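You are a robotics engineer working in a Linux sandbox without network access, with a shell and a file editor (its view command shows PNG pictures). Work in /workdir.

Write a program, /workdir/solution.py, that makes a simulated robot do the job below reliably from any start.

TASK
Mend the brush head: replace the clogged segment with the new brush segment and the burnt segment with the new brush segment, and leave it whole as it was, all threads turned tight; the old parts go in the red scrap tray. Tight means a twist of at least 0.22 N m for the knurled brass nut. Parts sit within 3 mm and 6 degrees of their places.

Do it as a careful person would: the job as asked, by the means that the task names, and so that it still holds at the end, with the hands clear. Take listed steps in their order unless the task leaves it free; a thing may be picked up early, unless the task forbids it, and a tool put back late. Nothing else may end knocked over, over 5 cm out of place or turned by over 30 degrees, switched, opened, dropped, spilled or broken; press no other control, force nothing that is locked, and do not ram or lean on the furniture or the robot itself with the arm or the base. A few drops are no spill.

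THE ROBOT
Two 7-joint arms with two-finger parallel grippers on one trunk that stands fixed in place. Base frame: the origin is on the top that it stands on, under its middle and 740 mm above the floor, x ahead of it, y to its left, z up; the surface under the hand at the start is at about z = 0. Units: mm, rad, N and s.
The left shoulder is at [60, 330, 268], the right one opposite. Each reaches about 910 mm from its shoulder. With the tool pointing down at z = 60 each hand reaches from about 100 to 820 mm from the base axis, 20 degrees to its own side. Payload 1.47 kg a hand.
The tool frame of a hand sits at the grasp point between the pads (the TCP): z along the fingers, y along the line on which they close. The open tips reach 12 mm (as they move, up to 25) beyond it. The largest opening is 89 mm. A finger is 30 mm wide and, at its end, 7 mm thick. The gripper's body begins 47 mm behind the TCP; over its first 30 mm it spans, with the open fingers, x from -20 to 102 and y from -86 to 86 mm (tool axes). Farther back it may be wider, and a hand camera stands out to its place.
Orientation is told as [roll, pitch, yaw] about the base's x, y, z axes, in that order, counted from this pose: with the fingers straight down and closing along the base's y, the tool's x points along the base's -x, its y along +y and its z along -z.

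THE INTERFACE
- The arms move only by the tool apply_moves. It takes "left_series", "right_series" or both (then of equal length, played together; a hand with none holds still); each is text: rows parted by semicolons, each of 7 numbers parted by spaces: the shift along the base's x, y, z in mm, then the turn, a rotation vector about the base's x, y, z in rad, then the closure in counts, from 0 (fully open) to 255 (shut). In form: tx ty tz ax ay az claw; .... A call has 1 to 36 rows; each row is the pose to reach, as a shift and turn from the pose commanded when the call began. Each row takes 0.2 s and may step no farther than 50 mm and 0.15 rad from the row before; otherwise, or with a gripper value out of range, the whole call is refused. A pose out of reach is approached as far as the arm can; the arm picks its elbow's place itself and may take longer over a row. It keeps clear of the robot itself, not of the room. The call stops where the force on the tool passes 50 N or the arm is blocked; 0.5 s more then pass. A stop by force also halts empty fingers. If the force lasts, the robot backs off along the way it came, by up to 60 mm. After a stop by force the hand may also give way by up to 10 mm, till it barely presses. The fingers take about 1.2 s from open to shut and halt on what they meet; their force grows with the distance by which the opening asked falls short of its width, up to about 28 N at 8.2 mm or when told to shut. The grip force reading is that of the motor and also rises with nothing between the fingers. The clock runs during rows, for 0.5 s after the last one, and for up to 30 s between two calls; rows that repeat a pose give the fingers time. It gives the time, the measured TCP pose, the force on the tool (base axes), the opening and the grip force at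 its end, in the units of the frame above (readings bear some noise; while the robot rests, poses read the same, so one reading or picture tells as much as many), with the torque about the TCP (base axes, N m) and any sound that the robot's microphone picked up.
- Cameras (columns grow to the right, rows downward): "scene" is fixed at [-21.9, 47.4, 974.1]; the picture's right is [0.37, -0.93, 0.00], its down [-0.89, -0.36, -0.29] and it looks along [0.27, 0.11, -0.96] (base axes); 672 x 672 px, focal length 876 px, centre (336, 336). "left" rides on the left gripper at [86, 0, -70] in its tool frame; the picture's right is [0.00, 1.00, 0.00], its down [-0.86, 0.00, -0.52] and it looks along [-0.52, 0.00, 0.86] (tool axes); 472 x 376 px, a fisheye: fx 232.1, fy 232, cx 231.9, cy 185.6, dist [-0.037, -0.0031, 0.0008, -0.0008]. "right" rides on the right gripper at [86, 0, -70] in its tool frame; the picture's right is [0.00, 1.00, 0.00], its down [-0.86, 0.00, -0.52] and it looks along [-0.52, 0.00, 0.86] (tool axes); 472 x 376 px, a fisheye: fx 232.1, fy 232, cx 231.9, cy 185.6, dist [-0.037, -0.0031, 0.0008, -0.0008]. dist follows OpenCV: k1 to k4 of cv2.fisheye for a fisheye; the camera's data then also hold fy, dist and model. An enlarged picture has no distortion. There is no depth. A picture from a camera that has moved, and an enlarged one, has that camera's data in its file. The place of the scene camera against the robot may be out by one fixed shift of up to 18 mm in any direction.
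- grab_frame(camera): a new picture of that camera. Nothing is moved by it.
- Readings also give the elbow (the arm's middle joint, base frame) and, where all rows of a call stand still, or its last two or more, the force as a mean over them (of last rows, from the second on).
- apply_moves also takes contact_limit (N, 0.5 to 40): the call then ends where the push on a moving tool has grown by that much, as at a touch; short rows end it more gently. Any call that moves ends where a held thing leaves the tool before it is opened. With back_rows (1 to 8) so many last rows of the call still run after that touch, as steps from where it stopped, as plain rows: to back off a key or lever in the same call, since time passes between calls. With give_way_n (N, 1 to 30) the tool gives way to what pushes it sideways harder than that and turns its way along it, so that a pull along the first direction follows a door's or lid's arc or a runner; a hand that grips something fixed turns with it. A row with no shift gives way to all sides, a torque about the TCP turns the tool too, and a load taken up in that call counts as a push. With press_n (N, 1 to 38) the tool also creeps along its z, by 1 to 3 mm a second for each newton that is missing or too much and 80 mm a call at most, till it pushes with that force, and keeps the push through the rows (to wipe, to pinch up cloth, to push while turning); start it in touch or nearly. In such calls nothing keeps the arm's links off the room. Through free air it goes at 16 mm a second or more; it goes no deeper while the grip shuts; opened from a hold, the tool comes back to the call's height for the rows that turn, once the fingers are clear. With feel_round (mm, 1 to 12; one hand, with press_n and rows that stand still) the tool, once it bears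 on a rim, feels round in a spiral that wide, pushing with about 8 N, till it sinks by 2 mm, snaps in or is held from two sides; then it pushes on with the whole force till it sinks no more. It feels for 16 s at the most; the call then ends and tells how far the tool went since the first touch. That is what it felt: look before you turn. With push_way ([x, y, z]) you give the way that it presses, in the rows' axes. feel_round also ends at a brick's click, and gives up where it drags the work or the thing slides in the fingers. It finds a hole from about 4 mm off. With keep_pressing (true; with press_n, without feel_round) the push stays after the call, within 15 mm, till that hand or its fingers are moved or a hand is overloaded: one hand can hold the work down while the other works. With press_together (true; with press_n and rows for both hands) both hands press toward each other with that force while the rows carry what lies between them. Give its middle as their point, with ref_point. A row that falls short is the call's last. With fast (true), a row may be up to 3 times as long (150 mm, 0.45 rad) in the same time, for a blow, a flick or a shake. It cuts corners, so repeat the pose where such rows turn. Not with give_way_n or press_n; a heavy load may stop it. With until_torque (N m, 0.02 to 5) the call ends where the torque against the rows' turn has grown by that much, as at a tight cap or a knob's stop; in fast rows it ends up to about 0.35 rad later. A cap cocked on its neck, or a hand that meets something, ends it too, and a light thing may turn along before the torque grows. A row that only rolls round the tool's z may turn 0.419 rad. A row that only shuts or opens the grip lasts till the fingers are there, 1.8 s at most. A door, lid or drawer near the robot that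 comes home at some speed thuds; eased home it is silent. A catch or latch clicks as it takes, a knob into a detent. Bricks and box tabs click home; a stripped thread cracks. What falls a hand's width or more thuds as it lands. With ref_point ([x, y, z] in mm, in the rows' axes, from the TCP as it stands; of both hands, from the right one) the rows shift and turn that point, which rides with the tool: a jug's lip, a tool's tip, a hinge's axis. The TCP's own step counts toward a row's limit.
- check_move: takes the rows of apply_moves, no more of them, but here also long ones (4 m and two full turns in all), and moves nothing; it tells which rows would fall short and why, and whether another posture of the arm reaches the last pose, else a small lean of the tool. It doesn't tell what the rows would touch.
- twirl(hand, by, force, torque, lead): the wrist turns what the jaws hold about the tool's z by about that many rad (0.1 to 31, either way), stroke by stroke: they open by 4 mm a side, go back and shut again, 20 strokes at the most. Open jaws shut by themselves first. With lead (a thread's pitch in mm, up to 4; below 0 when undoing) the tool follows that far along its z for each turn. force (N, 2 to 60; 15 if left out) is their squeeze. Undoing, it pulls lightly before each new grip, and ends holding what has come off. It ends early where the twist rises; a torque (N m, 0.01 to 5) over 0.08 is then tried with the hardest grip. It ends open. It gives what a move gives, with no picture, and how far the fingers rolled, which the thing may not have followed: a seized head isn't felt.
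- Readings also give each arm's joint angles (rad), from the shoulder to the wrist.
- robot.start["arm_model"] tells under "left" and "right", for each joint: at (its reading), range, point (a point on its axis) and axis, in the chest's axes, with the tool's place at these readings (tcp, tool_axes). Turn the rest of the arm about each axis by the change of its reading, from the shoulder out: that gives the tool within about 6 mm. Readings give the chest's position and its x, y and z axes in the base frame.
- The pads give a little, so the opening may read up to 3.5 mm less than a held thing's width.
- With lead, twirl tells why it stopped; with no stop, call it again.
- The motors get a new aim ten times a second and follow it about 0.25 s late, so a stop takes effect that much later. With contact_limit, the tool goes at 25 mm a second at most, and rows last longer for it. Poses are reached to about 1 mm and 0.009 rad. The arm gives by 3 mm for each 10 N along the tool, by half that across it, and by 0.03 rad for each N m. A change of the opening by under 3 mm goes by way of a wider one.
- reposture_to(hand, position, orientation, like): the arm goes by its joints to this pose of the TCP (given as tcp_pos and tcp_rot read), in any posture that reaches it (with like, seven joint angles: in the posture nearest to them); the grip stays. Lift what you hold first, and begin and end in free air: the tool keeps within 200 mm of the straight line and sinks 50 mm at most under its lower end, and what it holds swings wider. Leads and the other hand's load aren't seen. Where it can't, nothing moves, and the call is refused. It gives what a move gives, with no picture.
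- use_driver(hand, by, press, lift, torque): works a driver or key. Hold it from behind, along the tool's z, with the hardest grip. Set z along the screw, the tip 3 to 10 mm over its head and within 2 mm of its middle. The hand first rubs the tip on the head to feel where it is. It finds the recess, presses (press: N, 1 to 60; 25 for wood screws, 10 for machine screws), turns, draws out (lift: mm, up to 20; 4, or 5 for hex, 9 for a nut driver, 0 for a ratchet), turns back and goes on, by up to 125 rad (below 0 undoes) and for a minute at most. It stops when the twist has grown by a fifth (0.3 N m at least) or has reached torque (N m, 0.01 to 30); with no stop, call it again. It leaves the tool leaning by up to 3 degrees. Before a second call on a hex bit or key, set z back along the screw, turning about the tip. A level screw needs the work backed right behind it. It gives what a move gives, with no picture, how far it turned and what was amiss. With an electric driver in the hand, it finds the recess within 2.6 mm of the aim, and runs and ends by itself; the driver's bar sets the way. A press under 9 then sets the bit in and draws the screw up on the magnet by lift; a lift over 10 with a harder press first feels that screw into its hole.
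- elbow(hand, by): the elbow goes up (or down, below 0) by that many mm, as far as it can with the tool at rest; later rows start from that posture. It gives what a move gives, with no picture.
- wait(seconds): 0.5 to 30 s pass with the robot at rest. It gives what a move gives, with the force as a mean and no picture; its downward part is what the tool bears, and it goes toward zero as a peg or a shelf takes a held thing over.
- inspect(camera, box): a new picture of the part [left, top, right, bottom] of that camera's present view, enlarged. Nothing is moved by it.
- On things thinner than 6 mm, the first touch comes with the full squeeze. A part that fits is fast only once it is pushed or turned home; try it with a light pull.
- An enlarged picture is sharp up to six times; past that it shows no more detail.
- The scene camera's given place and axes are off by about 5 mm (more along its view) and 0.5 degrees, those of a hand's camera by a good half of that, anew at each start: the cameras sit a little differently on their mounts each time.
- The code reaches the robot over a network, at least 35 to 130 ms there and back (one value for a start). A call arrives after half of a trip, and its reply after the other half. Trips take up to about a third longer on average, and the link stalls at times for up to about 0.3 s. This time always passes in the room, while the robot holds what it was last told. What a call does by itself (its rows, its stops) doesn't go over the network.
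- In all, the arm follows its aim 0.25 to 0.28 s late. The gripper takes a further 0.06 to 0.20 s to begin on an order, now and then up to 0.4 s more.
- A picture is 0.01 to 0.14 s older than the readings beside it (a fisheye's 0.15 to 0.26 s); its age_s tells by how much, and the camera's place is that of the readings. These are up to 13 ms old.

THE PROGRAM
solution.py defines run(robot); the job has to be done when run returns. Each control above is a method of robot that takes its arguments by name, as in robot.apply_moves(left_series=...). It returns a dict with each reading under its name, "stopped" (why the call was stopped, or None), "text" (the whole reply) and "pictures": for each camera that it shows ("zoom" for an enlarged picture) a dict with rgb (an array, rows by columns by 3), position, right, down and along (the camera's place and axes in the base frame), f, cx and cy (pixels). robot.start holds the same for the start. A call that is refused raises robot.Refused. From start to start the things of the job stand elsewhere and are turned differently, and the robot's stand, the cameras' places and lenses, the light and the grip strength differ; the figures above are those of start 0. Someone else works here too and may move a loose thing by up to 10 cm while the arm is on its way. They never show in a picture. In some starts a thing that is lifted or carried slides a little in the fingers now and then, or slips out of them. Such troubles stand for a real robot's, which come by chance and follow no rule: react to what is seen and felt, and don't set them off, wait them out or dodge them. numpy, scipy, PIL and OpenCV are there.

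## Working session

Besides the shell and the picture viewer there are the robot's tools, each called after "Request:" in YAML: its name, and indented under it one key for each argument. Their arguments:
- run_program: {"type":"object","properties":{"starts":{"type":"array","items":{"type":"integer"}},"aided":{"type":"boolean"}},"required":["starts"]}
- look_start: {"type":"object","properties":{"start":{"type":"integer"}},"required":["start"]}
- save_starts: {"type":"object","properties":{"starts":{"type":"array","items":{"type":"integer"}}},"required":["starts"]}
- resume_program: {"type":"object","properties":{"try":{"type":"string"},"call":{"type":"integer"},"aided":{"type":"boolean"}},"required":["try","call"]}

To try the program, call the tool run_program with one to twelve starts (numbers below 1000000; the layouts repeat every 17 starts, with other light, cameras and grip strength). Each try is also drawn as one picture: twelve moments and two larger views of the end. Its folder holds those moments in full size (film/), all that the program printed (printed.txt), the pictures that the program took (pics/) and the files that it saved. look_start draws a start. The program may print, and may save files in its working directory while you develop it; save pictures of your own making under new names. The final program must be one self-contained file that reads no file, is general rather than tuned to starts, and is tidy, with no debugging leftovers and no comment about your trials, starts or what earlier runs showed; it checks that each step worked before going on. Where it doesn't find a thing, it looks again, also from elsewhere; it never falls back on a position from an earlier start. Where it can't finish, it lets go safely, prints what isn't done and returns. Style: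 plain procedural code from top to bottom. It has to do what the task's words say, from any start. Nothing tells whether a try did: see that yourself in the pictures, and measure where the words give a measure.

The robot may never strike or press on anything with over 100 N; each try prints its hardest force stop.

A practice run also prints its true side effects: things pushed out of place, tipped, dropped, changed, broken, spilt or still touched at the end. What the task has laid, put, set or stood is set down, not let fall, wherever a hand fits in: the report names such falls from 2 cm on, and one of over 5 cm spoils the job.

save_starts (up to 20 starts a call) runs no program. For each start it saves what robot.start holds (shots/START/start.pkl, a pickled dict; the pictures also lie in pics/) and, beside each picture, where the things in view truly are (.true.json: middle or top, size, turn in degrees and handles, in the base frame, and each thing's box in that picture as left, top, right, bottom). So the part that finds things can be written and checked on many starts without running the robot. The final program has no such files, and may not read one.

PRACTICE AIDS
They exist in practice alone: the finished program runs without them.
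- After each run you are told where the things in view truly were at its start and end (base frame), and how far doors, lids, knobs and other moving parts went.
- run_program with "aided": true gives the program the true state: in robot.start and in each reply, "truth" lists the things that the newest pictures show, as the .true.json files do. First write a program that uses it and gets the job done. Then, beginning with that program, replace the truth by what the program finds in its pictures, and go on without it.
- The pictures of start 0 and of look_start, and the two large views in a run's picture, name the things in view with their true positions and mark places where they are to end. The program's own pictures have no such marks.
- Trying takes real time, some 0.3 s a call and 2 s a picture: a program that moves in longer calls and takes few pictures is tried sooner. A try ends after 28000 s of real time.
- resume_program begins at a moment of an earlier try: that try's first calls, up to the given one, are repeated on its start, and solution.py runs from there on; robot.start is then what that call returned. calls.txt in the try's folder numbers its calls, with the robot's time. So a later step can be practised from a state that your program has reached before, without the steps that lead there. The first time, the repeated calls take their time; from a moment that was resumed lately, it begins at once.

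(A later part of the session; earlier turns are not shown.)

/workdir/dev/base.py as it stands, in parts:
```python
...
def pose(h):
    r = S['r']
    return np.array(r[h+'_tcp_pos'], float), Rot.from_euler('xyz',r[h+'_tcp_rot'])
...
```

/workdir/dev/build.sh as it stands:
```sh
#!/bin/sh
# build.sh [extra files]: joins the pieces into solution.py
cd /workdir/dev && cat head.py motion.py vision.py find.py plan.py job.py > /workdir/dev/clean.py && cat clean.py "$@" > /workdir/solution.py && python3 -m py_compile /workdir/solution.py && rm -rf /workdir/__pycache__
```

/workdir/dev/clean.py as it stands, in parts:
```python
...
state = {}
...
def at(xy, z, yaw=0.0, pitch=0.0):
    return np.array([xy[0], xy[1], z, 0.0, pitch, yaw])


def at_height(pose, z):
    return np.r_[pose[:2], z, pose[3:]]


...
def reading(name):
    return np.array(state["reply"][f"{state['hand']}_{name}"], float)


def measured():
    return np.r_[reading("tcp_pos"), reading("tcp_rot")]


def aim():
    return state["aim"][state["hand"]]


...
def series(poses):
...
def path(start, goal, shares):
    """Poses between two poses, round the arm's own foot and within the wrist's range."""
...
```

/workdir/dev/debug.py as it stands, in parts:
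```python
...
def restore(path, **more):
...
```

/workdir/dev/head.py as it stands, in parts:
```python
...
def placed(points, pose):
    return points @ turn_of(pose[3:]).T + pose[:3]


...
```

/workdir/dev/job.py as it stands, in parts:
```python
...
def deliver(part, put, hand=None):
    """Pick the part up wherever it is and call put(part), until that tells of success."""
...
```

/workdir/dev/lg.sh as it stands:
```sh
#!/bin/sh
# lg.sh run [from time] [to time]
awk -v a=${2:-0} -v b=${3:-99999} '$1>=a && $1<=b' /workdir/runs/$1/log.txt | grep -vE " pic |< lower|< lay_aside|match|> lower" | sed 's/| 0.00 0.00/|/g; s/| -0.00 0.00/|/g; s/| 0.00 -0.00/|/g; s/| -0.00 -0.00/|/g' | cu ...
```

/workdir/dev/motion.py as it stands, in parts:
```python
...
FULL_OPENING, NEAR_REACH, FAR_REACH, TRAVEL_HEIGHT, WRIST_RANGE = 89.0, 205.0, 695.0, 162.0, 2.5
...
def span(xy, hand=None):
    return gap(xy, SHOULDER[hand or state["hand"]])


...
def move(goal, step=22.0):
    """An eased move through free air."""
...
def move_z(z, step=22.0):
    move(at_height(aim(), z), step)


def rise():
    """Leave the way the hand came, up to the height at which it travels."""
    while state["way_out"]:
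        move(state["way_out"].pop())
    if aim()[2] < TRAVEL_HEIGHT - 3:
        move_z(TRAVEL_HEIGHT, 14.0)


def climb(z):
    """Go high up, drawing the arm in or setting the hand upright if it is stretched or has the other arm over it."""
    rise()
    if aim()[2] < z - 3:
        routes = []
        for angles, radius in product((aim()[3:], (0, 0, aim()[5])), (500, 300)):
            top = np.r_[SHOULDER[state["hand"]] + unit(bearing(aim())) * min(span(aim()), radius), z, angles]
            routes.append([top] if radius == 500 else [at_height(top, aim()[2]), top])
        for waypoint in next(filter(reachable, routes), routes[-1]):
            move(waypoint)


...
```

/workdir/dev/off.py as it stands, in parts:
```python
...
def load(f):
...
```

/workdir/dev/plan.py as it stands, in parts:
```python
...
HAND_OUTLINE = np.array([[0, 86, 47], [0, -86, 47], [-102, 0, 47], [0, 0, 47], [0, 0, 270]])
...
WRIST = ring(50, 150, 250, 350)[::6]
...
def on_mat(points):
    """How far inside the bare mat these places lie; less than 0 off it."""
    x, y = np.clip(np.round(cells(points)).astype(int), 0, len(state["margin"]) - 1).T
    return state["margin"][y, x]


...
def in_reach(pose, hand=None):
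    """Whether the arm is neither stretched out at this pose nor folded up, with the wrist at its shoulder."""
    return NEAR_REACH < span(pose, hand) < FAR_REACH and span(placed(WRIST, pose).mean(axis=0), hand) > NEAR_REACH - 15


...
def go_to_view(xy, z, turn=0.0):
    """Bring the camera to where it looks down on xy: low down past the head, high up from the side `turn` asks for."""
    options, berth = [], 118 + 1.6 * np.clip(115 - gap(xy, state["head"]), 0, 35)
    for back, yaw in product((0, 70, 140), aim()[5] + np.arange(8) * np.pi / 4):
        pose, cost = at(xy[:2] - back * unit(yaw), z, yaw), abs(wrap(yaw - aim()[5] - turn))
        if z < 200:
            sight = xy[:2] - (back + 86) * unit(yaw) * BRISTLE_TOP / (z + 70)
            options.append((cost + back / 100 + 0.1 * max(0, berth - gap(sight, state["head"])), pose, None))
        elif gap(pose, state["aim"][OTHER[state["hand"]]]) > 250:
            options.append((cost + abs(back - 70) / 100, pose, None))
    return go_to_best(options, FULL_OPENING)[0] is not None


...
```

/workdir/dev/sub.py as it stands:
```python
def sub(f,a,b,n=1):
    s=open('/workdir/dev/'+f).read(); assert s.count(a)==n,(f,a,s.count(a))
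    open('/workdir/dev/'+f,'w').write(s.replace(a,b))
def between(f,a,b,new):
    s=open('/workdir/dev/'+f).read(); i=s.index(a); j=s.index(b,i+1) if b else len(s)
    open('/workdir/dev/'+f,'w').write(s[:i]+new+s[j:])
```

```bash
cd /workdir; head -5 runs/056_start7005/calls.txt | cut -c1-250; awk '{print}' runs/056_start7005/calls.txt | grep -nE " (28[0-9]|29[0-9]|30[0-9])\.[0-9]" | cut -c1-220 | head -50; cat dev/exp8.py dev/expa.py; W=200 dev/lg.sh 056_start7005 250 290 | head -50
```

```text
1 0.3 s check_move
2 1.9 s apply_moves
3 7.1 s reposture_to
4 7.2 s check_move
5 9.6 s apply_moves
135:135 280.8 s apply_moves
136:136 280.9 s inspect
137:137 281.3 s check_move
138:138 285.1 s apply_moves
139:139 286.7 s apply_moves
140:140 290.2 s apply_moves
141:141 293.6 s apply_moves
142:142 294.5 s apply_moves
143:143 298.5 s apply_moves
144:144 300.1 s apply_moves
145:145 303.9 s apply_moves
146:146 305.3 s apply_moves
147:147 306.5 s apply_moves
148:148 307.5 s apply_moves
149:149 308.5 s apply_moves
150:150 309.3 s reposture_to

def mend(to_do):
    P = restore(RES); state['held'] = None; state.setdefault('way_out', [])
    for q in state['parts']: q.setdefault('spoilt', [])
    part = next(q for q in state['parts'] if q['name'] == NAME and q['fallen']); part['known'] = False
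    for _ in range(5):
        deliver(part, put_by)
        part['known'] = False
        if search(part) and upright(part): break
RES, NAME = '051_start6017/s035', 'brass nut'
  251  fit_edges redness [363.5 187.2 0.0 | 0.00] -> [363.2 188.0 0.0 | 0.00] agree 0.51 
  251  locate brass nut True [363.2 188.0 0.0 | 0.00] 
  254  feel 26.50 5.00 8 -> True z 76.20 F [-0.3, -1.4, 1.5] op 39.80
  254  > search brass nut
  262   go_to_best 24 -> [363.2 328.0 170.0 | 11.00] wrist 1.6 span 303
  262   fit_edges redness [363.8 186.9 0.0 | 0.00] -> [363.8 188.8 0.0 | 0.00] agree 0.63 
  262   locate brass nut True [363.8 188.8 0.0 | 0.00] 
  262  < search True
  266  go_to_best 80 -> [356.1 196.6 26.0 | -0.79] wrist 2.8 span 325
  269  fit_edges redness [363.8 187.8 0.0 | 0.00] -> [363.2 188.2 0.0 | 0.00] agree 0.45 
  269  locate brass nut True [363.2 188.2 0.0 | 0.00] 
  273  feel 26.50 5.00 8 -> True z 76.10 F [0.1, 0.4, 0.2] op 40.20
  273  > search brass nut
  281   go_to_best 24 -> [363.3 328.2 170.0 | 10.99] wrist 1.6 span 303
  281   fit_edges redness [363.6 186.9 0.0 | 0.00] -> [364.0 188.4 0.0 | 0.00] agree 0.59 
  281   locate brass nut True [364.0 188.4 0.0 | 0.00] 
  281  < search True
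  281 ! pick_from_bench HemmedIn the brass nut could not be found and picked up
  281 > clear_way brass nut
  281  > pull_clear brass nut
  285   go_to_best 49 -> [322.2 222.6 29.3 | 0.00 -0.38 5.60] wrist 2.8 span 283
```

```bash
cd /workdir; W=220 dev/lg.sh 056_start7002 270 330 | head -50; python3 -c "
import pickle
s=pickle.load(open('shots/0/start.pkl','rb'))
for h in ('left','right'):
    print(h); 
    m=s['arm_model'][h]
    print(m)
"
```

```text
  270  close_on brass nut True op 33.50 [234.0 112.6 29.0 | -0.01 0.95 -1.58] wrist 0.37
  270 > lay_aside brass nut right
  281  go_to_best 168 -> [311.8 68.1 30.0 | 0.00 -0.62 -0.52] wrist 1.6 span 471
  288   feel 5.00 4.00 41 -> True z 29.70 F [-0.1, -0.4, 0.5] op 33.50
  289   REPLY apply_moves {} stopped= None | 
  296   REPLY apply_moves {} stopped= None | 
  299   ! let_go OutOfReach the right hand cannot reach where it has to go
  299  ! lower OutOfReach the right hand cannot reach where it has to go
  299 ! lay_aside OutOfReach the right hand cannot reach where it has to go
  299 > take_turn right
  310 > pick_from_bench brass nut right
  315  go_to_best 80 -> [323.1 61.6 43.0 | 2.75] wrist -1.4 span 472
  318  fit_edges redness [339.1 74.1 0.0 | 0.00] -> [340.8 73.7 0.0 | 0.00] agree 0.29 
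  318  locate brass nut True [332.8 75.9 17.0 | 1.57 0.00 1.18] 
  322  go_to_best 11 -> [341.0 72.5 29.0 | 2.75] wrist -1.4 span 491
  326  fit_edges redness [338.0 73.7 0.0 | 0.00] -> [338.3 72.7 0.0 | 0.00] agree 0.34 
  326  locate brass nut True [333.6 75.5 17.0 | 1.57 0.00 1.18] 
left
{'at': [-0.95051, -0.71384, 0.40108, 2.18184, 0.25936, 1.63101, 2.51729], 'range': [[-3.05433, 3.05433], [-2.02458, 2.05949], [-3.05433, 3.05433], [-0.05236, 3.15905], [-3.05433, 3.05433], [-1.65806, 3.10669], [-3.05433, 3.05433]], 'point': [[60.0, 330.0, 0.0], [60.0, 330.0, 0.0], [-51.5, 173.9, 221.5], [-13.6, 191.7, 253.1], [271.7, 372.8, 348.5], [271.7, 372.8, 348.5], [333.4, 417.2, 251.5]], 'axis': [[0.0, 0.0, -1.0], [-0.8137, 0.5813, 0.0], [0.3806, 0.5328, -0.7558], [-0.5776, 0.7753, 0.2556], [-0.8099, -0.5835, -0.0602], [-0.5845, 0.8114, -0.0004], [-0.0002, 0.0004, 1.0]], 'slides': [False, False, False, False, False, False, False], 'tcp': [333.4, 417.2, 101.7], 'tool_axes': [[-1.0, 0.0, -0.0002], [0.0, 1.0, -0.0004], [0.0002, -0.0004, -1.0]]}
right
{'at': [0.35133, 0.30386, 0.34296, 1.52751, -0.10385, 1.3282, -2.43683], 'range': [[-3.05433, 3.05433], [-2.02458, 2.05949], [-3.05433, 3.05433], [-0.05236, 3.15905], [-3.05433, 3.05433], [-1.65806, 3.10669], [-3.05433, 3.05433]], 'point': [[60.0, -330.0, 0.0], [60.0, -330.0, 0.0], [142.3, -299.8, 279.6], [180.6, -267.0, 264.8], [453.1, -45.7, 257.3], [453.1, -45.7, 257.3], [511.0, 3.5, 160.3]], 'axis': [[0.0, 0.0, 1.0], [-0.3442, 0.9389, 0.0], [0.281, 0.103, 0.9542], [-0.6254, 0.7738, 0.1006], [0.7395, 0.6289, -0.2403], [-0.6478, 0.7618, 0.0], [0.0, 0.0, -1.0]], 'slides': [False, False, False, False, False, False, False], 'tcp': [511.0, 3.5, 10.5], 'tool_axes': [[-1.0, 0.0, 0.0], [0.0, 1.0, 0.0], [0.0, 0.0, -1.0]]}
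```

```bash
cd /workdir/dev; cat > expc.py <<'EOF'

def mend(to_do):
    P = restore('056_start7005/s0' + sorted(__import__('glob').glob('/workdir/runs/056_start7005/s0*.pkl'))[-1].split('/')[-1][2:4]); state['held'] = None
    state['hand'] = 'left'; rb = state['robot']
    print(measured(), reading('joint angles'), state['reply']['left_elbow'])
    for name, goals in (('up', [at_height(aim(), 162)]), ('up60', [at_height(aim(), 90)]), ('up, upright', [at_height(aim(), 80), at(aim(), 162, aim()[5])]),
                        ('up, wrist', [at_height(aim(), 80), np.r_[aim()[:2], 162, 0, aim()[4], aim()[5] - 0.5]])):
        poses, start = [], aim()
        for goal in goals:
            poses += path(start, goal, np.linspace(0, 1, 8)[1:]); start = poses[-1]
        print(name, rb.check_move(**series(poses))['text'])
    s = np.linspace(0, 1, 14)[1:]
    r = rb.apply_moves(**series(path(aim(), at_height(aim(), 162), s)))
    print(r['text'])
EOF
ls ../runs/056_start7005/*.pkl | tail -2; ./build.sh debug.py expc.py
```

```text
../runs/056_start7005/s017_pick_from_bench.pkl
../runs/056_start7005/s018_look_closely.pkl
```

Request:
resume_program:
  try: "056_start7005"
  call: 146

```text
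start 7005: the program ran to its end; ended at 310 s after 10 calls; force stops 0; side effects: none; picture: runs/057_start7005/film.png
truly, at the start (base frame, mm): brush segment middle [264.0, -57.0, 26.0], turned 119.0 degrees; brush segment middle [450.0, 73.0, 72.0], turned -75.0 degrees; brush segment middle [493.0, 115.0, 72.0], turned -15.0 degrees; brush segment middle [477.0, 173.0, 72.0], turned 45.0 degrees; brush segment middle [185.0, 113.0, 26.0], turned 55.0 degrees; brush segment middle [377.0, 146.0, 72.0], turned 165.0 degrees; clamp disc middle [435.0, 131.0, 63.0], turned -135.0 degrees; steel washer middle [435.0, 131.0, 76.0], turned -135.0 degrees; knurled brass nut middle [435.0, 131.0, 88.0], turned -135.0 degrees; clogged segment middle [393.0, 88.0, 72.0], turned -135.0 degrees; burnt segment middle [419.0, 189.0, 72.0], turned 105.0 degrees; red scrap tray top [548.0, 236.0, 4.0], turned -25.0 degrees; leaflet middle [582.0, -66.0, 133.0], turned -136.0 degrees; scrap tray middle [548.0, 236.0, 18.0], turned -25.0 degrees
truly, at the end (base frame, mm): brush segment middle [264.0, -57.0, 26.0], turned 119.0 degrees; brush segment middle [450.0, 73.0, 72.0], turned -75.0 degrees; brush segment middle [493.0, 115.0, 72.0], turned -15.0 degrees; brush segment middle [477.0, 173.0, 72.0], turned 45.0 degrees; brush segment middle [185.0, 113.0, 26.0], turned 55.0 degrees; brush segment middle [377.0, 146.0, 72.0], turned 165.0 degrees; clamp disc middle [435.0, 131.0, 63.0], turned -135.0 degrees; steel washer middle [435.0, 131.0, 76.0], turned -135.0 degrees; knurled brass nut middle [330.0, 216.0, 8.0], turned -19.0 degrees; clogged segment middle [393.0, 88.0, 72.0], turned -135.0 degrees; burnt segment middle [419.0, 189.0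, 72.0], turned 105.0 degrees; red scrap tray top [548.0, 236.0, 4.0], turned -25.0 degrees; scrap tray middle [548.0, 236.0, 18.0], turned -25.0 degrees; leaflet middle [582.0, -66.0, 133.0], turned -136.0 degrees
[ 3.223e+02  2.218e+02  2.920e+01  2.000e-03 -3.840e-01 -6.860e-01] [ 1.272 -0.239 -0.956  3.168  0.216 -0.251  2.531] [87.6, 379.1, 558.5]
up left hand would fall short: row 1, 2, 3, 4, 5, 6, 7 (row 1: the arm would meet the robot's body; short by 11.0 mm and 0.0 rad; another posture of the arm reaches the last pose)
up60 left hand would fall short: row 2, 3, 4, 5, 6, 7 (row 2: the arm would meet the robot's body; short by 9.0 mm and 0.0 rad; another posture of the arm reaches the last pose)
up, upright left hand would fall short: row 2, 3, 4, 5, 6, 7, 8, 9, 10, 11, 12, 13, 14 (row 2: the arm would meet the robot's body; short by 5.0 mm and 0.0 rad; another posture of the arm reaches the last pose)
up, wrist left hand would fall short: row 2, 3, 4, 5, 6, 7, 8, 9, 10, 11, 12, 13, 14 (row 2: the arm would meet the robot's body; short by 5.0 mm and 0.0 rad; another posture of the arm reaches the last pose)
time: 306.9
left_tcp_pos: [322.1, 221.8, 38.5]
left_tcp_rot: [0.002, -0.384, -0.686]
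left_ft_force: [0.1, 0.1, 0.2]
left_wrist_torque: [-0.01, -0.02, -0.02]
left_opening: 50.1
left_grasp_force: 0.1
left_joint angles: [1.044, -0.286, -0.684, 3.17, 0.326, -0.18, 2.471]
left_elbow: [63.2, 382.9, 559.8]
left hand out of reach, approached as far as the arm can: row 2 (row 2: the arm would meet the robot's body; short by 12.0 mm and 0.0 rad)
right_tcp_pos: [199.0, -159.1, 539.6]
right_tcp_rot: [0.002, 0.004, 2.531]
right_ft_force: [-0.8, -0.2, 0.1]
right_wrist_torque: [-0.02, 0.04, 0.0]
right_opening: 89.1
right_grasp_force: 0.1
right_joint angles: [0.82, -0.557, 0.031, 1.588, 0.016, 2.11, 1.468]
right_elbow: [-15.3, -409.0, 546.2]
left joints allow a turn about the tool's z of: [5.411, 0.0]
chest position: [-0.1, 0.0, 267.9]
chest axes: [[1.0, 0.0, 0.0], [0.0, 1.0, 0.0], [0.0, 0.0, 1.0]]
While standing back: the left hand cannot reach where it has to go.
sim time 310
```

```bash
cd /workdir/dev; mkdir -p bak5; cp head.py motion.py vision.py find.py plan.py job.py bak5/; python3 - <<'EOF'
from sub import *
between('motion.py', 'def rise():', 'def climb(z):', '''def rise():
    """Leave the way the hand came, up to the height at which it travels; a leaning hand stands up if it has to."""
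    while state["way_out"]:
        move(state["way_out"].pop())
    if aim()[2] < TRAVEL_HEIGHT - 3:
        try:
            move_z(TRAVEL_HEIGHT, 14.0)
        except OutOfReach:
            move(at(aim(), aim()[2] + 12, aim()[5]))
            move_z(TRAVEL_HEIGHT, 14.0)


''')
sub('plan.py', '''    return NEAR_REACH < span(pose, hand) < FAR_REACH and span(placed(WRIST, pose).mean(axis=0), hand) > NEAR_REACH - 15
''', '''    wrist_span = span(placed(WRIST, pose).mean(axis=0), hand)
    return NEAR_REACH < span(pose, hand) < FAR_REACH and wrist_span > NEAR_REACH + np.interp(abs(pose[4]), (0, 0.3, 1), (0, 10, -15))
''')
sub('plan.py', '''        if z < 200:
            sight''', '''        if z < 300 and on_mat(placed(HAND_OUTLINE, pose)).min() < -30:
            continue
        if z < 200:
            sight''')
EOF
cat > expc.py <<'EOF'

def mend(to_do):
    P = restore('056_start7005/s018'); state['held'] = None
    state['hand'] = 'left'
    rise(); print(measured())
    part = P['brass nut']; part.update(known=False, fallen=True)
    deliver(part, put_by)
EOF
./build.sh debug.py expc.py
```

```text
(no output)
```

Request:
resume_program:
  try: "056_start7005"
  call: 146

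```text
start 7005: the program ran to its end; ended at 366 s after 29 calls; force stops 0; side effects: none; picture: runs/058_start7005/film.png
truly, at the start (base frame, mm): brush segment middle [264.0, -57.0, 26.0], turned 119.0 degrees; brush segment middle [450.0, 73.0, 72.0], turned -75.0 degrees; brush segment middle [493.0, 115.0, 72.0], turned -15.0 degrees; brush segment middle [477.0, 173.0, 72.0], turned 45.0 degrees; brush segment middle [185.0, 113.0, 26.0], turned 55.0 degrees; brush segment middle [377.0, 146.0, 72.0], turned 165.0 degrees; clamp disc middle [435.0, 131.0, 63.0], turned -135.0 degrees; steel washer middle [435.0, 131.0, 76.0], turned -135.0 degrees; knurled brass nut middle [435.0, 131.0, 88.0], turned -135.0 degrees; clogged segment middle [393.0, 88.0, 72.0], turned -135.0 degrees; burnt segment middle [419.0, 189.0, 72.0], turned 105.0 degrees; red scrap tray top [548.0, 236.0, 4.0], turned -25.0 degrees; leaflet middle [582.0, -66.0, 133.0], turned -136.0 degrees; scrap tray middle [548.0, 236.0, 18.0], turned -25.0 degrees
truly, at the end (base frame, mm): brush segment middle [264.0, -57.0, 26.0], turned 119.0 degrees; brush segment middle [450.0, 73.0, 72.0], turned -75.0 degrees; brush segment middle [493.0, 115.0, 72.0], turned -15.0 degrees; brush segment middle [477.0, 173.0, 72.0], turned 45.0 degrees; brush segment middle [185.0, 113.0, 26.0], turned 55.0 degrees; brush segment middle [377.0, 146.0, 72.0], turned 165.0 degrees; clamp disc middle [435.0, 131.0, 63.0], turned -135.0 degrees; steel washer middle [435.0, 131.0, 76.0], turned -135.0 degrees; knurled brass nut middle [339.0, 11.0, 8.0], turned 11.0 degrees; clogged segment middle [393.0, 88.0, 72.0], turned -135.0 degrees; burnt segment middle [419.0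, 189.0, 72.0], turned 105.0 degrees; red scrap tray top [548.0, 236.0, 4.0], turned -25.0 degrees; leaflet middle [582.0, -66.0, 133.0], turned -136.0 degrees; scrap tray middle [548.0, 236.0, 18.0], turned -25.0 degrees
[ 3.226e+02  2.210e+02  1.619e+02 -3.000e-03  2.000e-03 -6.820e-01]
sim time 366
```

```bash
cd /workdir/dev; ./build.sh debug.py drops.py
```

```text
(no output)
```

Request:
run_program:
  starts: [120]

```text
start 120: the program ran to its end; ended at 1168 s after 593 calls; force stops 0; side effects: none; picture: runs/059_start120/film.png
truly, at the start (base frame, mm): brush segment middle [264.0, -57.0, 26.0], turned 119.0 degrees; brush segment middle [450.0, 73.0, 72.0], turned -75.0 degrees; brush segment middle [493.0, 115.0, 72.0], turned -15.0 degrees; brush segment middle [477.0, 173.0, 72.0], turned 45.0 degrees; brush segment middle [185.0, 113.0, 26.0], turned 55.0 degrees; brush segment middle [377.0, 146.0, 72.0], turned 165.0 degrees; clamp disc middle [435.0, 131.0, 63.0], turned -135.0 degrees; steel washer middle [435.0, 131.0, 76.0], turned -135.0 degrees; knurled brass nut middle [435.0, 131.0, 88.0], turned -135.0 degrees; clogged segment middle [393.0, 88.0, 72.0], turned -135.0 degrees; burnt segment middle [419.0, 189.0, 72.0], turned 105.0 degrees; red scrap tray top [548.0, 236.0, 4.0], turned -25.0 degrees; leaflet middle [582.0, -66.0, 133.0], turned -136.0 degrees; scrap tray middle [548.0, 236.0, 18.0], turned -25.0 degrees; thread paste tin middle [293.0, -392.0, 35.0], turned -140.0 degrees
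truly, at the end (base frame, mm): brush segment middle [392.0, 88.0, 72.0], turned -135.0 degrees; brush segment middle [450.0, 73.0, 72.0], turned -75.0 degrees; brush segment middle [493.0, 115.0, 72.0], turned -15.0 degrees; brush segment middle [477.0, 173.0, 72.0], turned 45.0 degrees; brush segment middle [419.0, 188.0, 72.0], turned 105.0 degrees; brush segment middle [377.0, 146.0, 72.0], turned 165.0 degrees; clamp disc middle [435.0, 131.0, 63.0], turned -103.0 degrees; steel washer middle [434.0, 131.0, 76.0], turned -146.0 degrees; knurled brass nut middle [374.0, 166.0, 15.0], turned 35.0 degrees; clogged segment middle [587.0, 216.0, 30.0], turned 156.0 degrees; burnt segment middle [517.0, 247.0, 30.0], turned -114.0 degrees; red scrap tray top [548.0, 236.0, 4.0], turned -25.0 degrees
Looking again, as the brass nut slipped out of the fingers.
Making room, as the brass nut could not be found and picked up.
Making room, as the brass nut could not be found and picked up.
Taking up a new posture, as the left hand cannot reach where it has to go.
Making room, as the brass nut could not be found and picked up.
Taking up a new posture, as the left hand cannot reach where it has to go.
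Making room, as the brass nut could not be found and picked up.
Taking up a new posture, as the left hand cannot reach where it has to go.
Making room, as the brass nut could not be found and picked up.
Taking up a new posture, as the left hand cannot reach where it has to go.
Making room, as the brass nut could not be found and picked up.
Taking up a new posture, as the left hand cannot reach where it has to go.
Making room, as the brass nut could not be found and picked up.
Taking up a new posture, as the left hand cannot reach where it has to go.
Stopped: the right hand was stopped on its way: stopped in row 19 (right hand): the arm was blocked (forearm on something outside); the commanded pose is now the measured one. Not done: put disc, washer and nut back and turn the nut tight; put the old segments in the scrap tray.
sim time 1168
```

```bash
cd /workdir; grep -n "Dropped" runs/059_start120/log.txt | head -3; T=$(grep "Dropped" runs/059_start120/log.txt | head -1 | awk '{print $1}'); W=220 dev/lg.sh 059_start120 $((T-25)) 9999 | head -150
```

```text
200:  487  ! centre_over_stud Dropped the brass nut slipped out of the fingers
201:  487 ! start_nut Dropped the brass nut slipped out of the fingers
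  464  let_go washer head [434.7 130.1 72.0 | 0.00]
  464  > sits washer
  467   fit_edges brightness [434.7 130.1 72.0 | 0.00] -> [434.7 130.1 71.7 | 0.00] agree 1.00 
  467  < sits True
  467 < put_on_stud True
  467 > pick_from_bench brass nut left
  470  go_to_best 80 -> [362.7 266.1 26.0 | 3.14] wrist 0.2 span 309
  473  fit_edges redness [363.2 265.1 0.0 | 0.00] -> [363.1 265.3 0.0 | 0.00] agree 0.99 
  473  locate brass nut True [363.1 265.3 0.0 | 0.00] 
  478  feel 26.50 5.00 8 -> False z 26.70 F [0.3, -0.3, -0.3] op 45.80
  484  close_on brass nut True op 33.60 [363.0 265.6 26.4 | -3.14] wrist 0.21
  484 > start_nut brass nut
  484  > centre_over_stud brass nut 89.00 2.50
  484   REPLY apply_moves {} stopped= stopped in row 12 (left hand): the held thing left the tool; the commanded pose is now the measured one | 
  487  ! centre_over_stud Dropped the brass nut slipped out of the fingers
  487 ! start_nut Dropped the brass nut slipped out of the fingers
  487 > go_after brass nut
  490  > look_on_head brass nut
  513   find_on_head brass nut None ()
  513 > pick_from_bench brass nut left
  513  > search brass nut
  517   go_to_best 24 -> [362.4 266.3 170.0 | -5.73] wrist -2.4 span 309
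  517   locate brass nut False [362.4 266.3 0.0 | 0.00] 
  527   go_to_best 24 -> [422.0 303.0 260.0 | -2.59] wrist 0.6 span 363
  533   go_to_best 24 -> [325.7 325.9 380.0 | -1.02] wrist 2.1 span 266
  543   go_to_best 24 -> [399.1 206.7 380.0 | 2.12] wrist -0.7 span 361
  553   go_to_best 24 -> [323.8 320.0 170.0 | -1.02] wrist 2.2 span 264
  553   fit_edges redness [375.6 167.5 0.0 | 0.00] -> [376.1 167.8 0.0 | 0.00] agree 0.45 
  553   locate brass nut True [364.7 179.6 17.0 | 1.57 0.00 0.92] 
  553  < search True
  553  go_to_best 11 -> None 
  553  > take_turn right
  560  > search brass nut
  573   go_to_best 24 -> [225.4 165.4 170.0 | 6.39] wrist 2.0 span 522
  573   fit_edges redness [372.2 169.6 0.0 | 0.00] -> [371.3 169.8 0.0 | 0.00] agree 0.50 
  573   locate brass nut True [371.3 169.8 0.0 | 0.00] 
  573  < search True
  573  go_to_best 80 -> None 
  573  > take_turn left
  573   check_move: right hand would fall short: row 6, 7 (row 6: the arm would meet the other arm; short by 29.0 mm and 0.0 rad; no clear posture rea
  589  > search brass nut
  593   go_to_best 24 -> [237.3 129.1 170.0 | 6.58] wrist -2.0 span 268
  593   fit_edges redness [376.2 168.7 0.0 | 0.00] -> [375.7 168.3 0.0 | 0.00] agree 0.44 
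  593   locate brass nut True [375.7 168.3 0.0 | 0.00] 
  593  < search True
  593  go_to_best 80 -> None 
  593 ! pick_from_bench HemmedIn the brass nut could not be found and picked up
  593 > clear_way brass nut
  593  > pull_clear brass nut
  601   go_to_best 37 -> [346.2 222.9 25.3 | 0.00 1.15 2.07] wrist -0.7 span 306
  610   feel 25.30 5.00 8 -> False z 25.30 F [0.6, -0.8, -0.7] op 49.80
  613   slide [372.8 173.6 25.3 | 0.00 1.15 2.07] -> [358.7 199.2 25.2 | 0.01 1.15 2.07] r 102.74 F [-0.2, -0.1, 0.6] op 49.80
  617   slide [346.2 222.9 25.3 | 0.00 1.15 2.07] -> [346.8 222.8 25.1 | 0.01 1.15 2.07] r 127.77 F [0.1, -0.3, 0.5] op 0.20
  619   REPLY apply_moves {} stopped= None | 
  625  < pull_clear True
  625 < clear_way True
  625 > pick_from_bench brass nut left
  625  > search brass nut
  627   check_move: left hand would fall short: row 1.., 14 (row 1: joint 4 at its end (1 is at the shoulder); short by 8.0 mm and 0.349 rad; another 
  643   go_to_best 24 -> [309.3 291.6 170.0 | 5.21] wrist 2.2 span 252
  643   fit_edges redness [374.7 164.3 0.0 | 0.00] -> [374.7 164.7 0.0 | 0.00] agree 0.46 
  643   fit_edges redness [374.7 164.7 16.0 | 3.14 0.00 0.00] -> [376.3 161.6 16.0 | 3.14 0.00 0.00] agree 0.44 
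  643   locate brass nut True [376.3 161.6 16.0 | 3.14 0.00 0.00] 
  643  < search True
  643  go_to_best 96 -> None 
  643  > take_turn right
  650  > search brass nut
  663   go_to_best 24 -> [237.0 147.3 170.0 | 6.39] wrist 2.0 span 509
  663   fit_edges redness [371.5 167.7 0.0 | 0.00] -> [371.4 167.1 0.0 | 0.00] agree 0.45 
  663   locate brass nut False [376.3 161.6 16.0 | 3.14 0.00 0.00] 
  674   go_to_best 2 -> [515.6 175.7 260.0 | 9.53] wrist -0.7 span 681
  674   check_move: right hand would fall short: row 1.., 14 (row 1: the arm is stretched; short by 18.0 mm and 0.0 rad; no clear posture reaches the 
  674   check_move: right hand would fall short: row 17.., 28 (row 17: the arm is stretched; short by 14.0 mm and 0.0 rad; no clear posture reaches th
  677   go_to_best 2 -> [484.8 73.1 380.0 | 8.74] wrist -1.4 span 586
  677   check_move: right hand would fall short: row 3.., 14 (row 3: the arm is stretched; short by 11.0 mm and 0.07 rad; no clear posture reaches the
  677   check_move: right hand would fall short: row 17.., 28 (row 17: the arm is stretched; short by 15.0 mm and 0.0 rad; no clear posture reaches th
  679   go_to_best 2 -> [484.7 73.0 380.0 | 2.46] wrist -1.4 span 586
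  692   go_to_best 24 -> [225.0 154.0 170.0 | 6.38] wrist 2.0 span 511
  692   fit_edges redness [370.9 167.4 0.0 | 0.00] -> [370.3 167.1 0.0 | 0.00] agree 0.41 
  692   locate brass nut False [376.3 161.6 16.0 | 3.14 0.00 0.00] 
  694   go_to_best 23 -> [227.4 73.9 170.0 | 6.38] wrist 2.1 span 437
  694   locate brass nut False [376.3 161.6 16.0 | 3.14 0.00 0.00] 
  711   go_to_best 19 -> [348.7 -58.4 170.0 | 7.17] wrist -3.0 span 396
  711   locate brass nut False [376.3 161.6 16.0 | 3.14 0.00 0.00] 
  716   go_to_best 18 -> [505.2 92.2 170.0 | 2.46] wrist -1.4 span 614
  716   locate brass nut False [376.3 161.6 16.0 | 3.14 0.00 0.00] 
  720   go_to_best 21 -> [502.8 172.2 170.0 | 3.24] wrist -0.7 span 669
  720   locate brass nut False [376.3 161.6 16.0 | 3.14 0.00 0.00] 
  728   go_to_best 23 -> [323.8 298.5 170.0 | 5.60] wrist 1.3 span 682
  728   locate brass nut False [376.3 161.6 16.0 | 3.14 0.00 0.00] 
  728  < search False
  728  > take_turn left
  728   check_move: right hand would fall short: row 3.., 7 (row 3: the arm would meet the other arm; short by 36.0 mm and 0.0 rad; another posture of
  744  > search brass nut
  748   go_to_best 24 -> [242.3 120.8 170.0 | 6.58] wrist -2.0 span 278
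  748   fit_edges redness [376.2 166.5 0.0 | 0.00] -> [375.1 166.2 0.0 | 0.00] agree 0.40 
  748   locate brass nut True [375.1 166.2 0.0 | 0.00] 
  748  < search True
  748  go_to_best 80 -> None 
  748 ! pick_from_bench HemmedIn the brass nut could not be found and picked up
  748 > clear_way brass nut
  748  > pull_clear brass nut
  748   check_move: left hand would fall short: row 12 (row 12: the arm would meet the robot's body; short by 10.0 mm and 0.0 rad; another posture of 
  759   REPLY apply_moves {} stopped= None | 
  760   REPLY apply_moves {} stopped= None | 
  762   ! go_to_best OutOfReach the left hand cannot reach where it has to go
  762  ! pull_clear OutOfReach the left hand cannot reach where it has to go
  762 ! clear_way OutOfReach the left hand cannot reach where it has to go
  764 > take_turn left
  764  check_move: left hand would fall short: row 1.., 7 (row 1: the arm would meet the robot's body; short by 34.0 mm and 0.0 rad; another posture 
  764  check_move: left hand would fall short: row 2.., 14 (row 2: the arm would meet the robot's body; short by 5.0 mm and 0.0 rad; another posture 
  771 > pick_from_bench brass nut left
  771  go_to_best 80 -> None 
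  771  > take_turn right
  777  > search brass nut
  777   check_move: right hand would fall short: row 4.., 14 (row 4: the arm would meet the other arm; short by 29.0 mm and 0.279 rad; another posture
  777   check_move: right hand would fall short: row 7.., 28 (row 7: the arm is stretched; short by 5.0 mm and 0.0 rad; another posture of the arm rea
  789   go_to_best 24 -> [235.9 152.0 170.0 | 6.39] wrist 2.0 span 513
  789   fit_edges redness [371.1 167.7 0.0 | 0.00] -> [371.0 167.2 0.0 | 0.00] agree 0.45 
  789   locate brass nut True [371.0 167.2 0.0 | 0.00] 
  789  < search True
  789  go_to_best 80 -> None 
  789  > take_turn left
  789   check_move: right hand would fall short: row 6, 7 (row 6: the arm would meet the other arm; short by 26.0 mm and 0.0 rad; no clear posture rea
  805  > search brass nut
  810   go_to_best 24 -> [237.1 126.4 170.0 | 6.58] wrist -2.0 span 270
  810   fit_edges redness [376.0 166.2 0.0 | 0.00] -> [375.2 166.3 0.0 | 0.00] agree 0.48 
  810   locate brass nut True [375.2 166.3 0.0 | 0.00] 
  810  < search True
  810  go_to_best 80 -> None 
  810 ! pick_from_bench HemmedIn the brass nut could not be found and picked up
  810 > clear_way brass nut
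  810  > pull_clear brass nut
  810   check_move: left hand would fall short: row 12 (row 12: the arm would meet the robot's body; short by 10.0 mm and 0.0 rad; another posture of 
  821   REPLY apply_moves {} stopped= None | 
  822   REPLY apply_moves {} stopped= None | 
  824   ! go_to_best OutOfReach the left hand cannot reach where it has to go
  824  ! pull_clear OutOfReach the left hand cannot reach where it has to go
  824 ! clear_way OutOfReach the left hand cannot reach where it has to go
  824 > take_turn left
  831 > pick_from_bench brass nut left
  831  go_to_best 80 -> None 
  831  > take_turn right
  837  > search brass nut
  837   check_move: right hand would fall short: row 4.., 14 (row 4: the arm would meet the other arm; short by 29.0 mm and 0.279 rad; another posture
  837   check_move: right hand would fall short: row 7.., 28 (row 7: the arm is stretched; short by 5.0 mm and 0.0 rad; another posture of the arm rea
  849   go_to_best 24 -> [235.9 152.0 170.0 | 6.39] wrist 2.0 span 513
  849   fit_edges redness [371.4 167.4 0.0 | 0.00] -> [370.7 167.0 0.0 | 0.00] agree 0.54 
  849   locate brass nut True [370.7 167.0 0.0 | 0.00] 
  849  < search True
```

View /workdir/runs/059_start120/film.png

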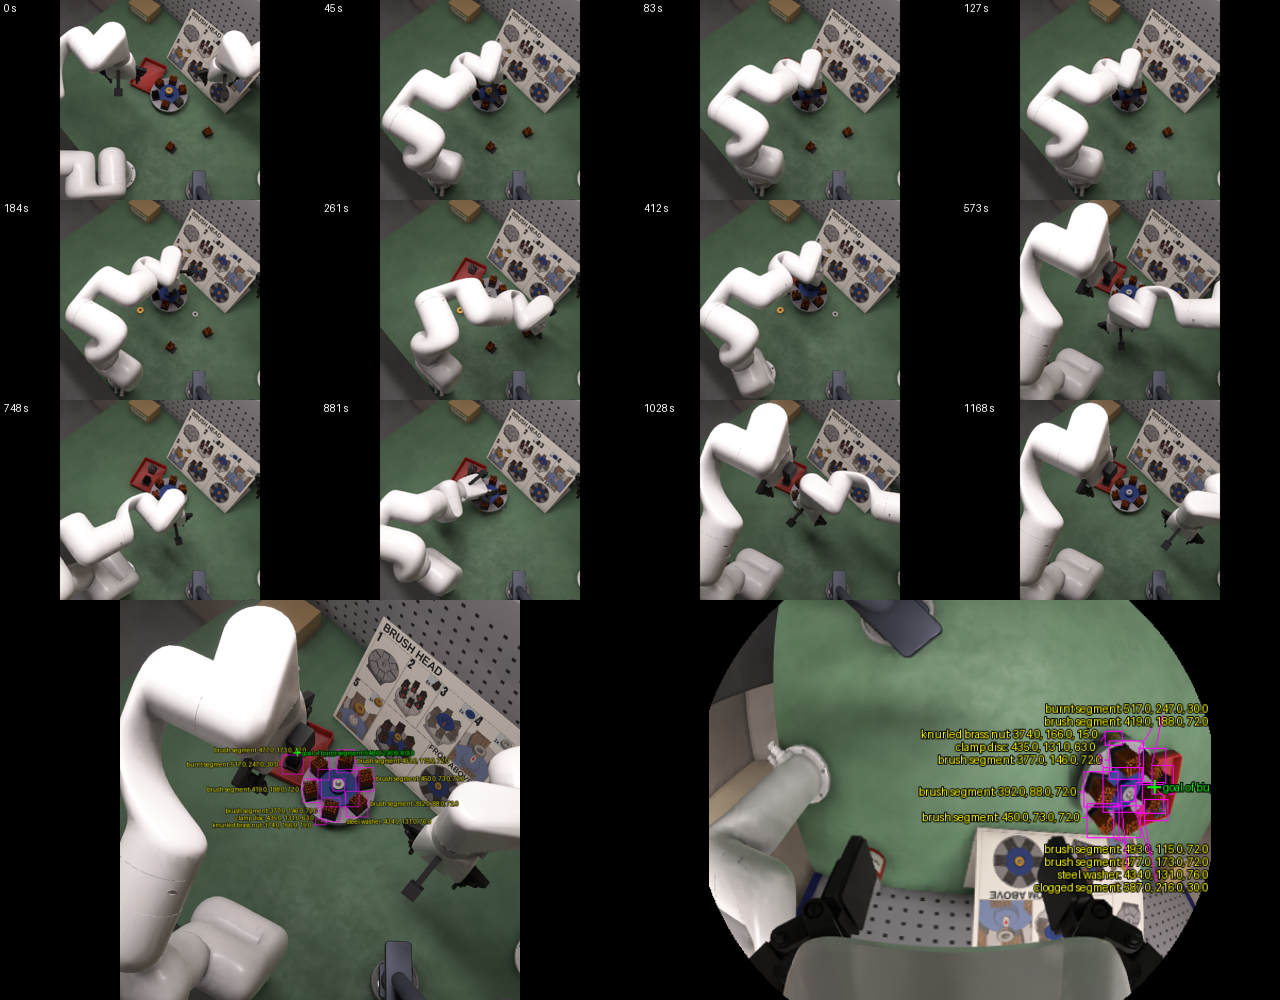

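```bash
cd /workdir; ls runs/059_start120/*.pkl | sed -n '30,60p' | xargs -n1 basename | tr '\n' ' '; cat dev/pk.py; grep -n " pic " runs/059_start120/log.txt | awk '$2>=540 && $2<=760' ; W=200 dev/lg.sh 059_start120 1080 9999 | tail -22
```

```text
s030_search.pkl s031_look_closely.pkl s032_look_closely.pkl s033_look_closely.pkl s034_look_closely.pkl s035_look_closely.pkl s036_search.pkl s037_search.pkl s038_search.pkl s039_look_closely.pkl s040_look_closely.pkl s041_look_closely.pkl s042_look_closely.pkl s043_look_closely.pkl s044_look_closely.pkl s045_look_closely.pkl s046_look_closely.pkl s047_look_closely.pkl s048_look_closely.pkl s049_look_closely.pkl s050_look_closely.pkl s051_look_closely.pkl s052_look_closely.pkl s053_look_closely.pkl s054_look_closely.pkl s055_look_closely.pkl s056_look_closely.pkl s057_search.pkl s058_search.pkl s059_search.pkl s060_look_closely.pkl import sys,pickle,glob,os,numpy as np
from PIL import Image, ImageDraw
def montage(ims,labels,cols,W=0):
    ims=[Image.fromarray(np.asarray(i,np.uint8)) for i in ims]
    if W: ims=[i.resize((W,int(i.height*W/i.width)),Image.LANCZOS) for i in ims]
    w=max(i.width for i in ims); h=max(i.height for i in ims)
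    m=Image.new('RGB',(w*cols,h*((len(ims)+cols-1)//cols)))
    for k,(i,l) in enumerate(zip(ims,labels)):
        ImageDraw.Draw(i).text((3,3),l,fill=(255,255,0)); m.paste(i,(w*(k%cols),h*(k//cols)))
    return m
if __name__=='__main__':
    out,cols=sys.argv[1],int(sys.argv[2]); fs=sys.argv[3:]
    montage([pickle.load(open(f,'rb'))['pic']['rgb'] for f in fs],[f.split('/')[-2][:3]+' '+os.path.basename(f)[:-4] for f in fs],cols,int(os.environ.get('W',0))).save(out)
221:  543   pic 30 search
224:  553   pic 31 look_closely
233:  573   pic 32 look_closely
243:  593   pic 33 look_closely
263:  643   pic 34 look_closely
273:  663   pic 35 look_closely
278:  674   pic 36 search
283:  677   pic 37 search
288:  679   pic 38 search
291:  692   pic 39 look_closely
296:  694   pic 40 look_closely
300:  711   pic 41 look_closely
304:  716   pic 42 look_closely
308:  720   pic 43 look_closely
312:  728   pic 44 look_closely
320:  748   pic 45 look_closely
 1110   check_move: right hand would fall short: row 17.., 28 (row 17: the arm is stretched; short by 14.0 mm and 0.0 rad; no clear posture reaches th
 1112   go_to_best 2 -> [483.5 77.8 380.0 | 2.46] wrist -1.4 span 588
 1122   go_to_best 24 -> [257.7 259.8 170.0 | 5.60] wrist 1.2 span 622
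 1122   fit_edges redness [373.4 168.4 0.0 | 0.00] -> [372.8 170.0 0.0 | 0.00] agree 0.46 
 1122   locate brass nut False [374.9 166.2 0.0 | 0.00] 
 1126   go_to_best 23 -> [225.4 77.3 170.0 | 6.38] wrist 2.1 span 440
 1126   locate brass nut False [374.9 166.2 0.0 | 0.00] 
 1143   go_to_best 19 -> [344.8 -58.4 170.0 | 7.17] wrist -3.0 span 394
 1143   locate brass nut False [374.9 166.2 0.0 | 0.00] 
 1148   go_to_best 17 -> [503.2 88.8 170.0 | 2.46] wrist -1.4 span 610
 1148   locate brass nut False [374.9 166.2 0.0 | 0.00] 
 1152   go_to_best 21 -> [504.8 168.8 170.0 | 3.24] wrist -0.7 span 668
 1152   locate brass nut False [374.9 166.2 0.0 | 0.00] 
 1160   go_to_best 23 -> [327.8 298.7 170.0 | 5.60] wrist 1.3 span 683
 1160   locate brass nut False [374.9 166.2 0.0 | 0.00] 
 1160  < search False
 1160  > take_turn left
 1160   check_move: right hand would fall short: row 3.., 7 (row 3: the arm would meet the other arm; short by 37.0 mm and 0.0 rad; another posture of
 1160   REPLY apply_moves {} stopped= stopped in row 19 (right hand): the arm was blocked (forearm on something outside); the commanded pose is now the measured one | the right forearm leant on someth
 1166  ! take_turn Trouble the right hand was stopped on its way: stopped in row 19 (right hand): the arm was blocked (forearm on something outside); the commanded pose is now the measured one
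 1166 ! pick_from_bench Trouble the right hand was stopped on its way: stopped in row 19 (right hand): the arm was blocked (forearm on something outside); the commanded pose is now the measured one
 1166 > stand_back
```

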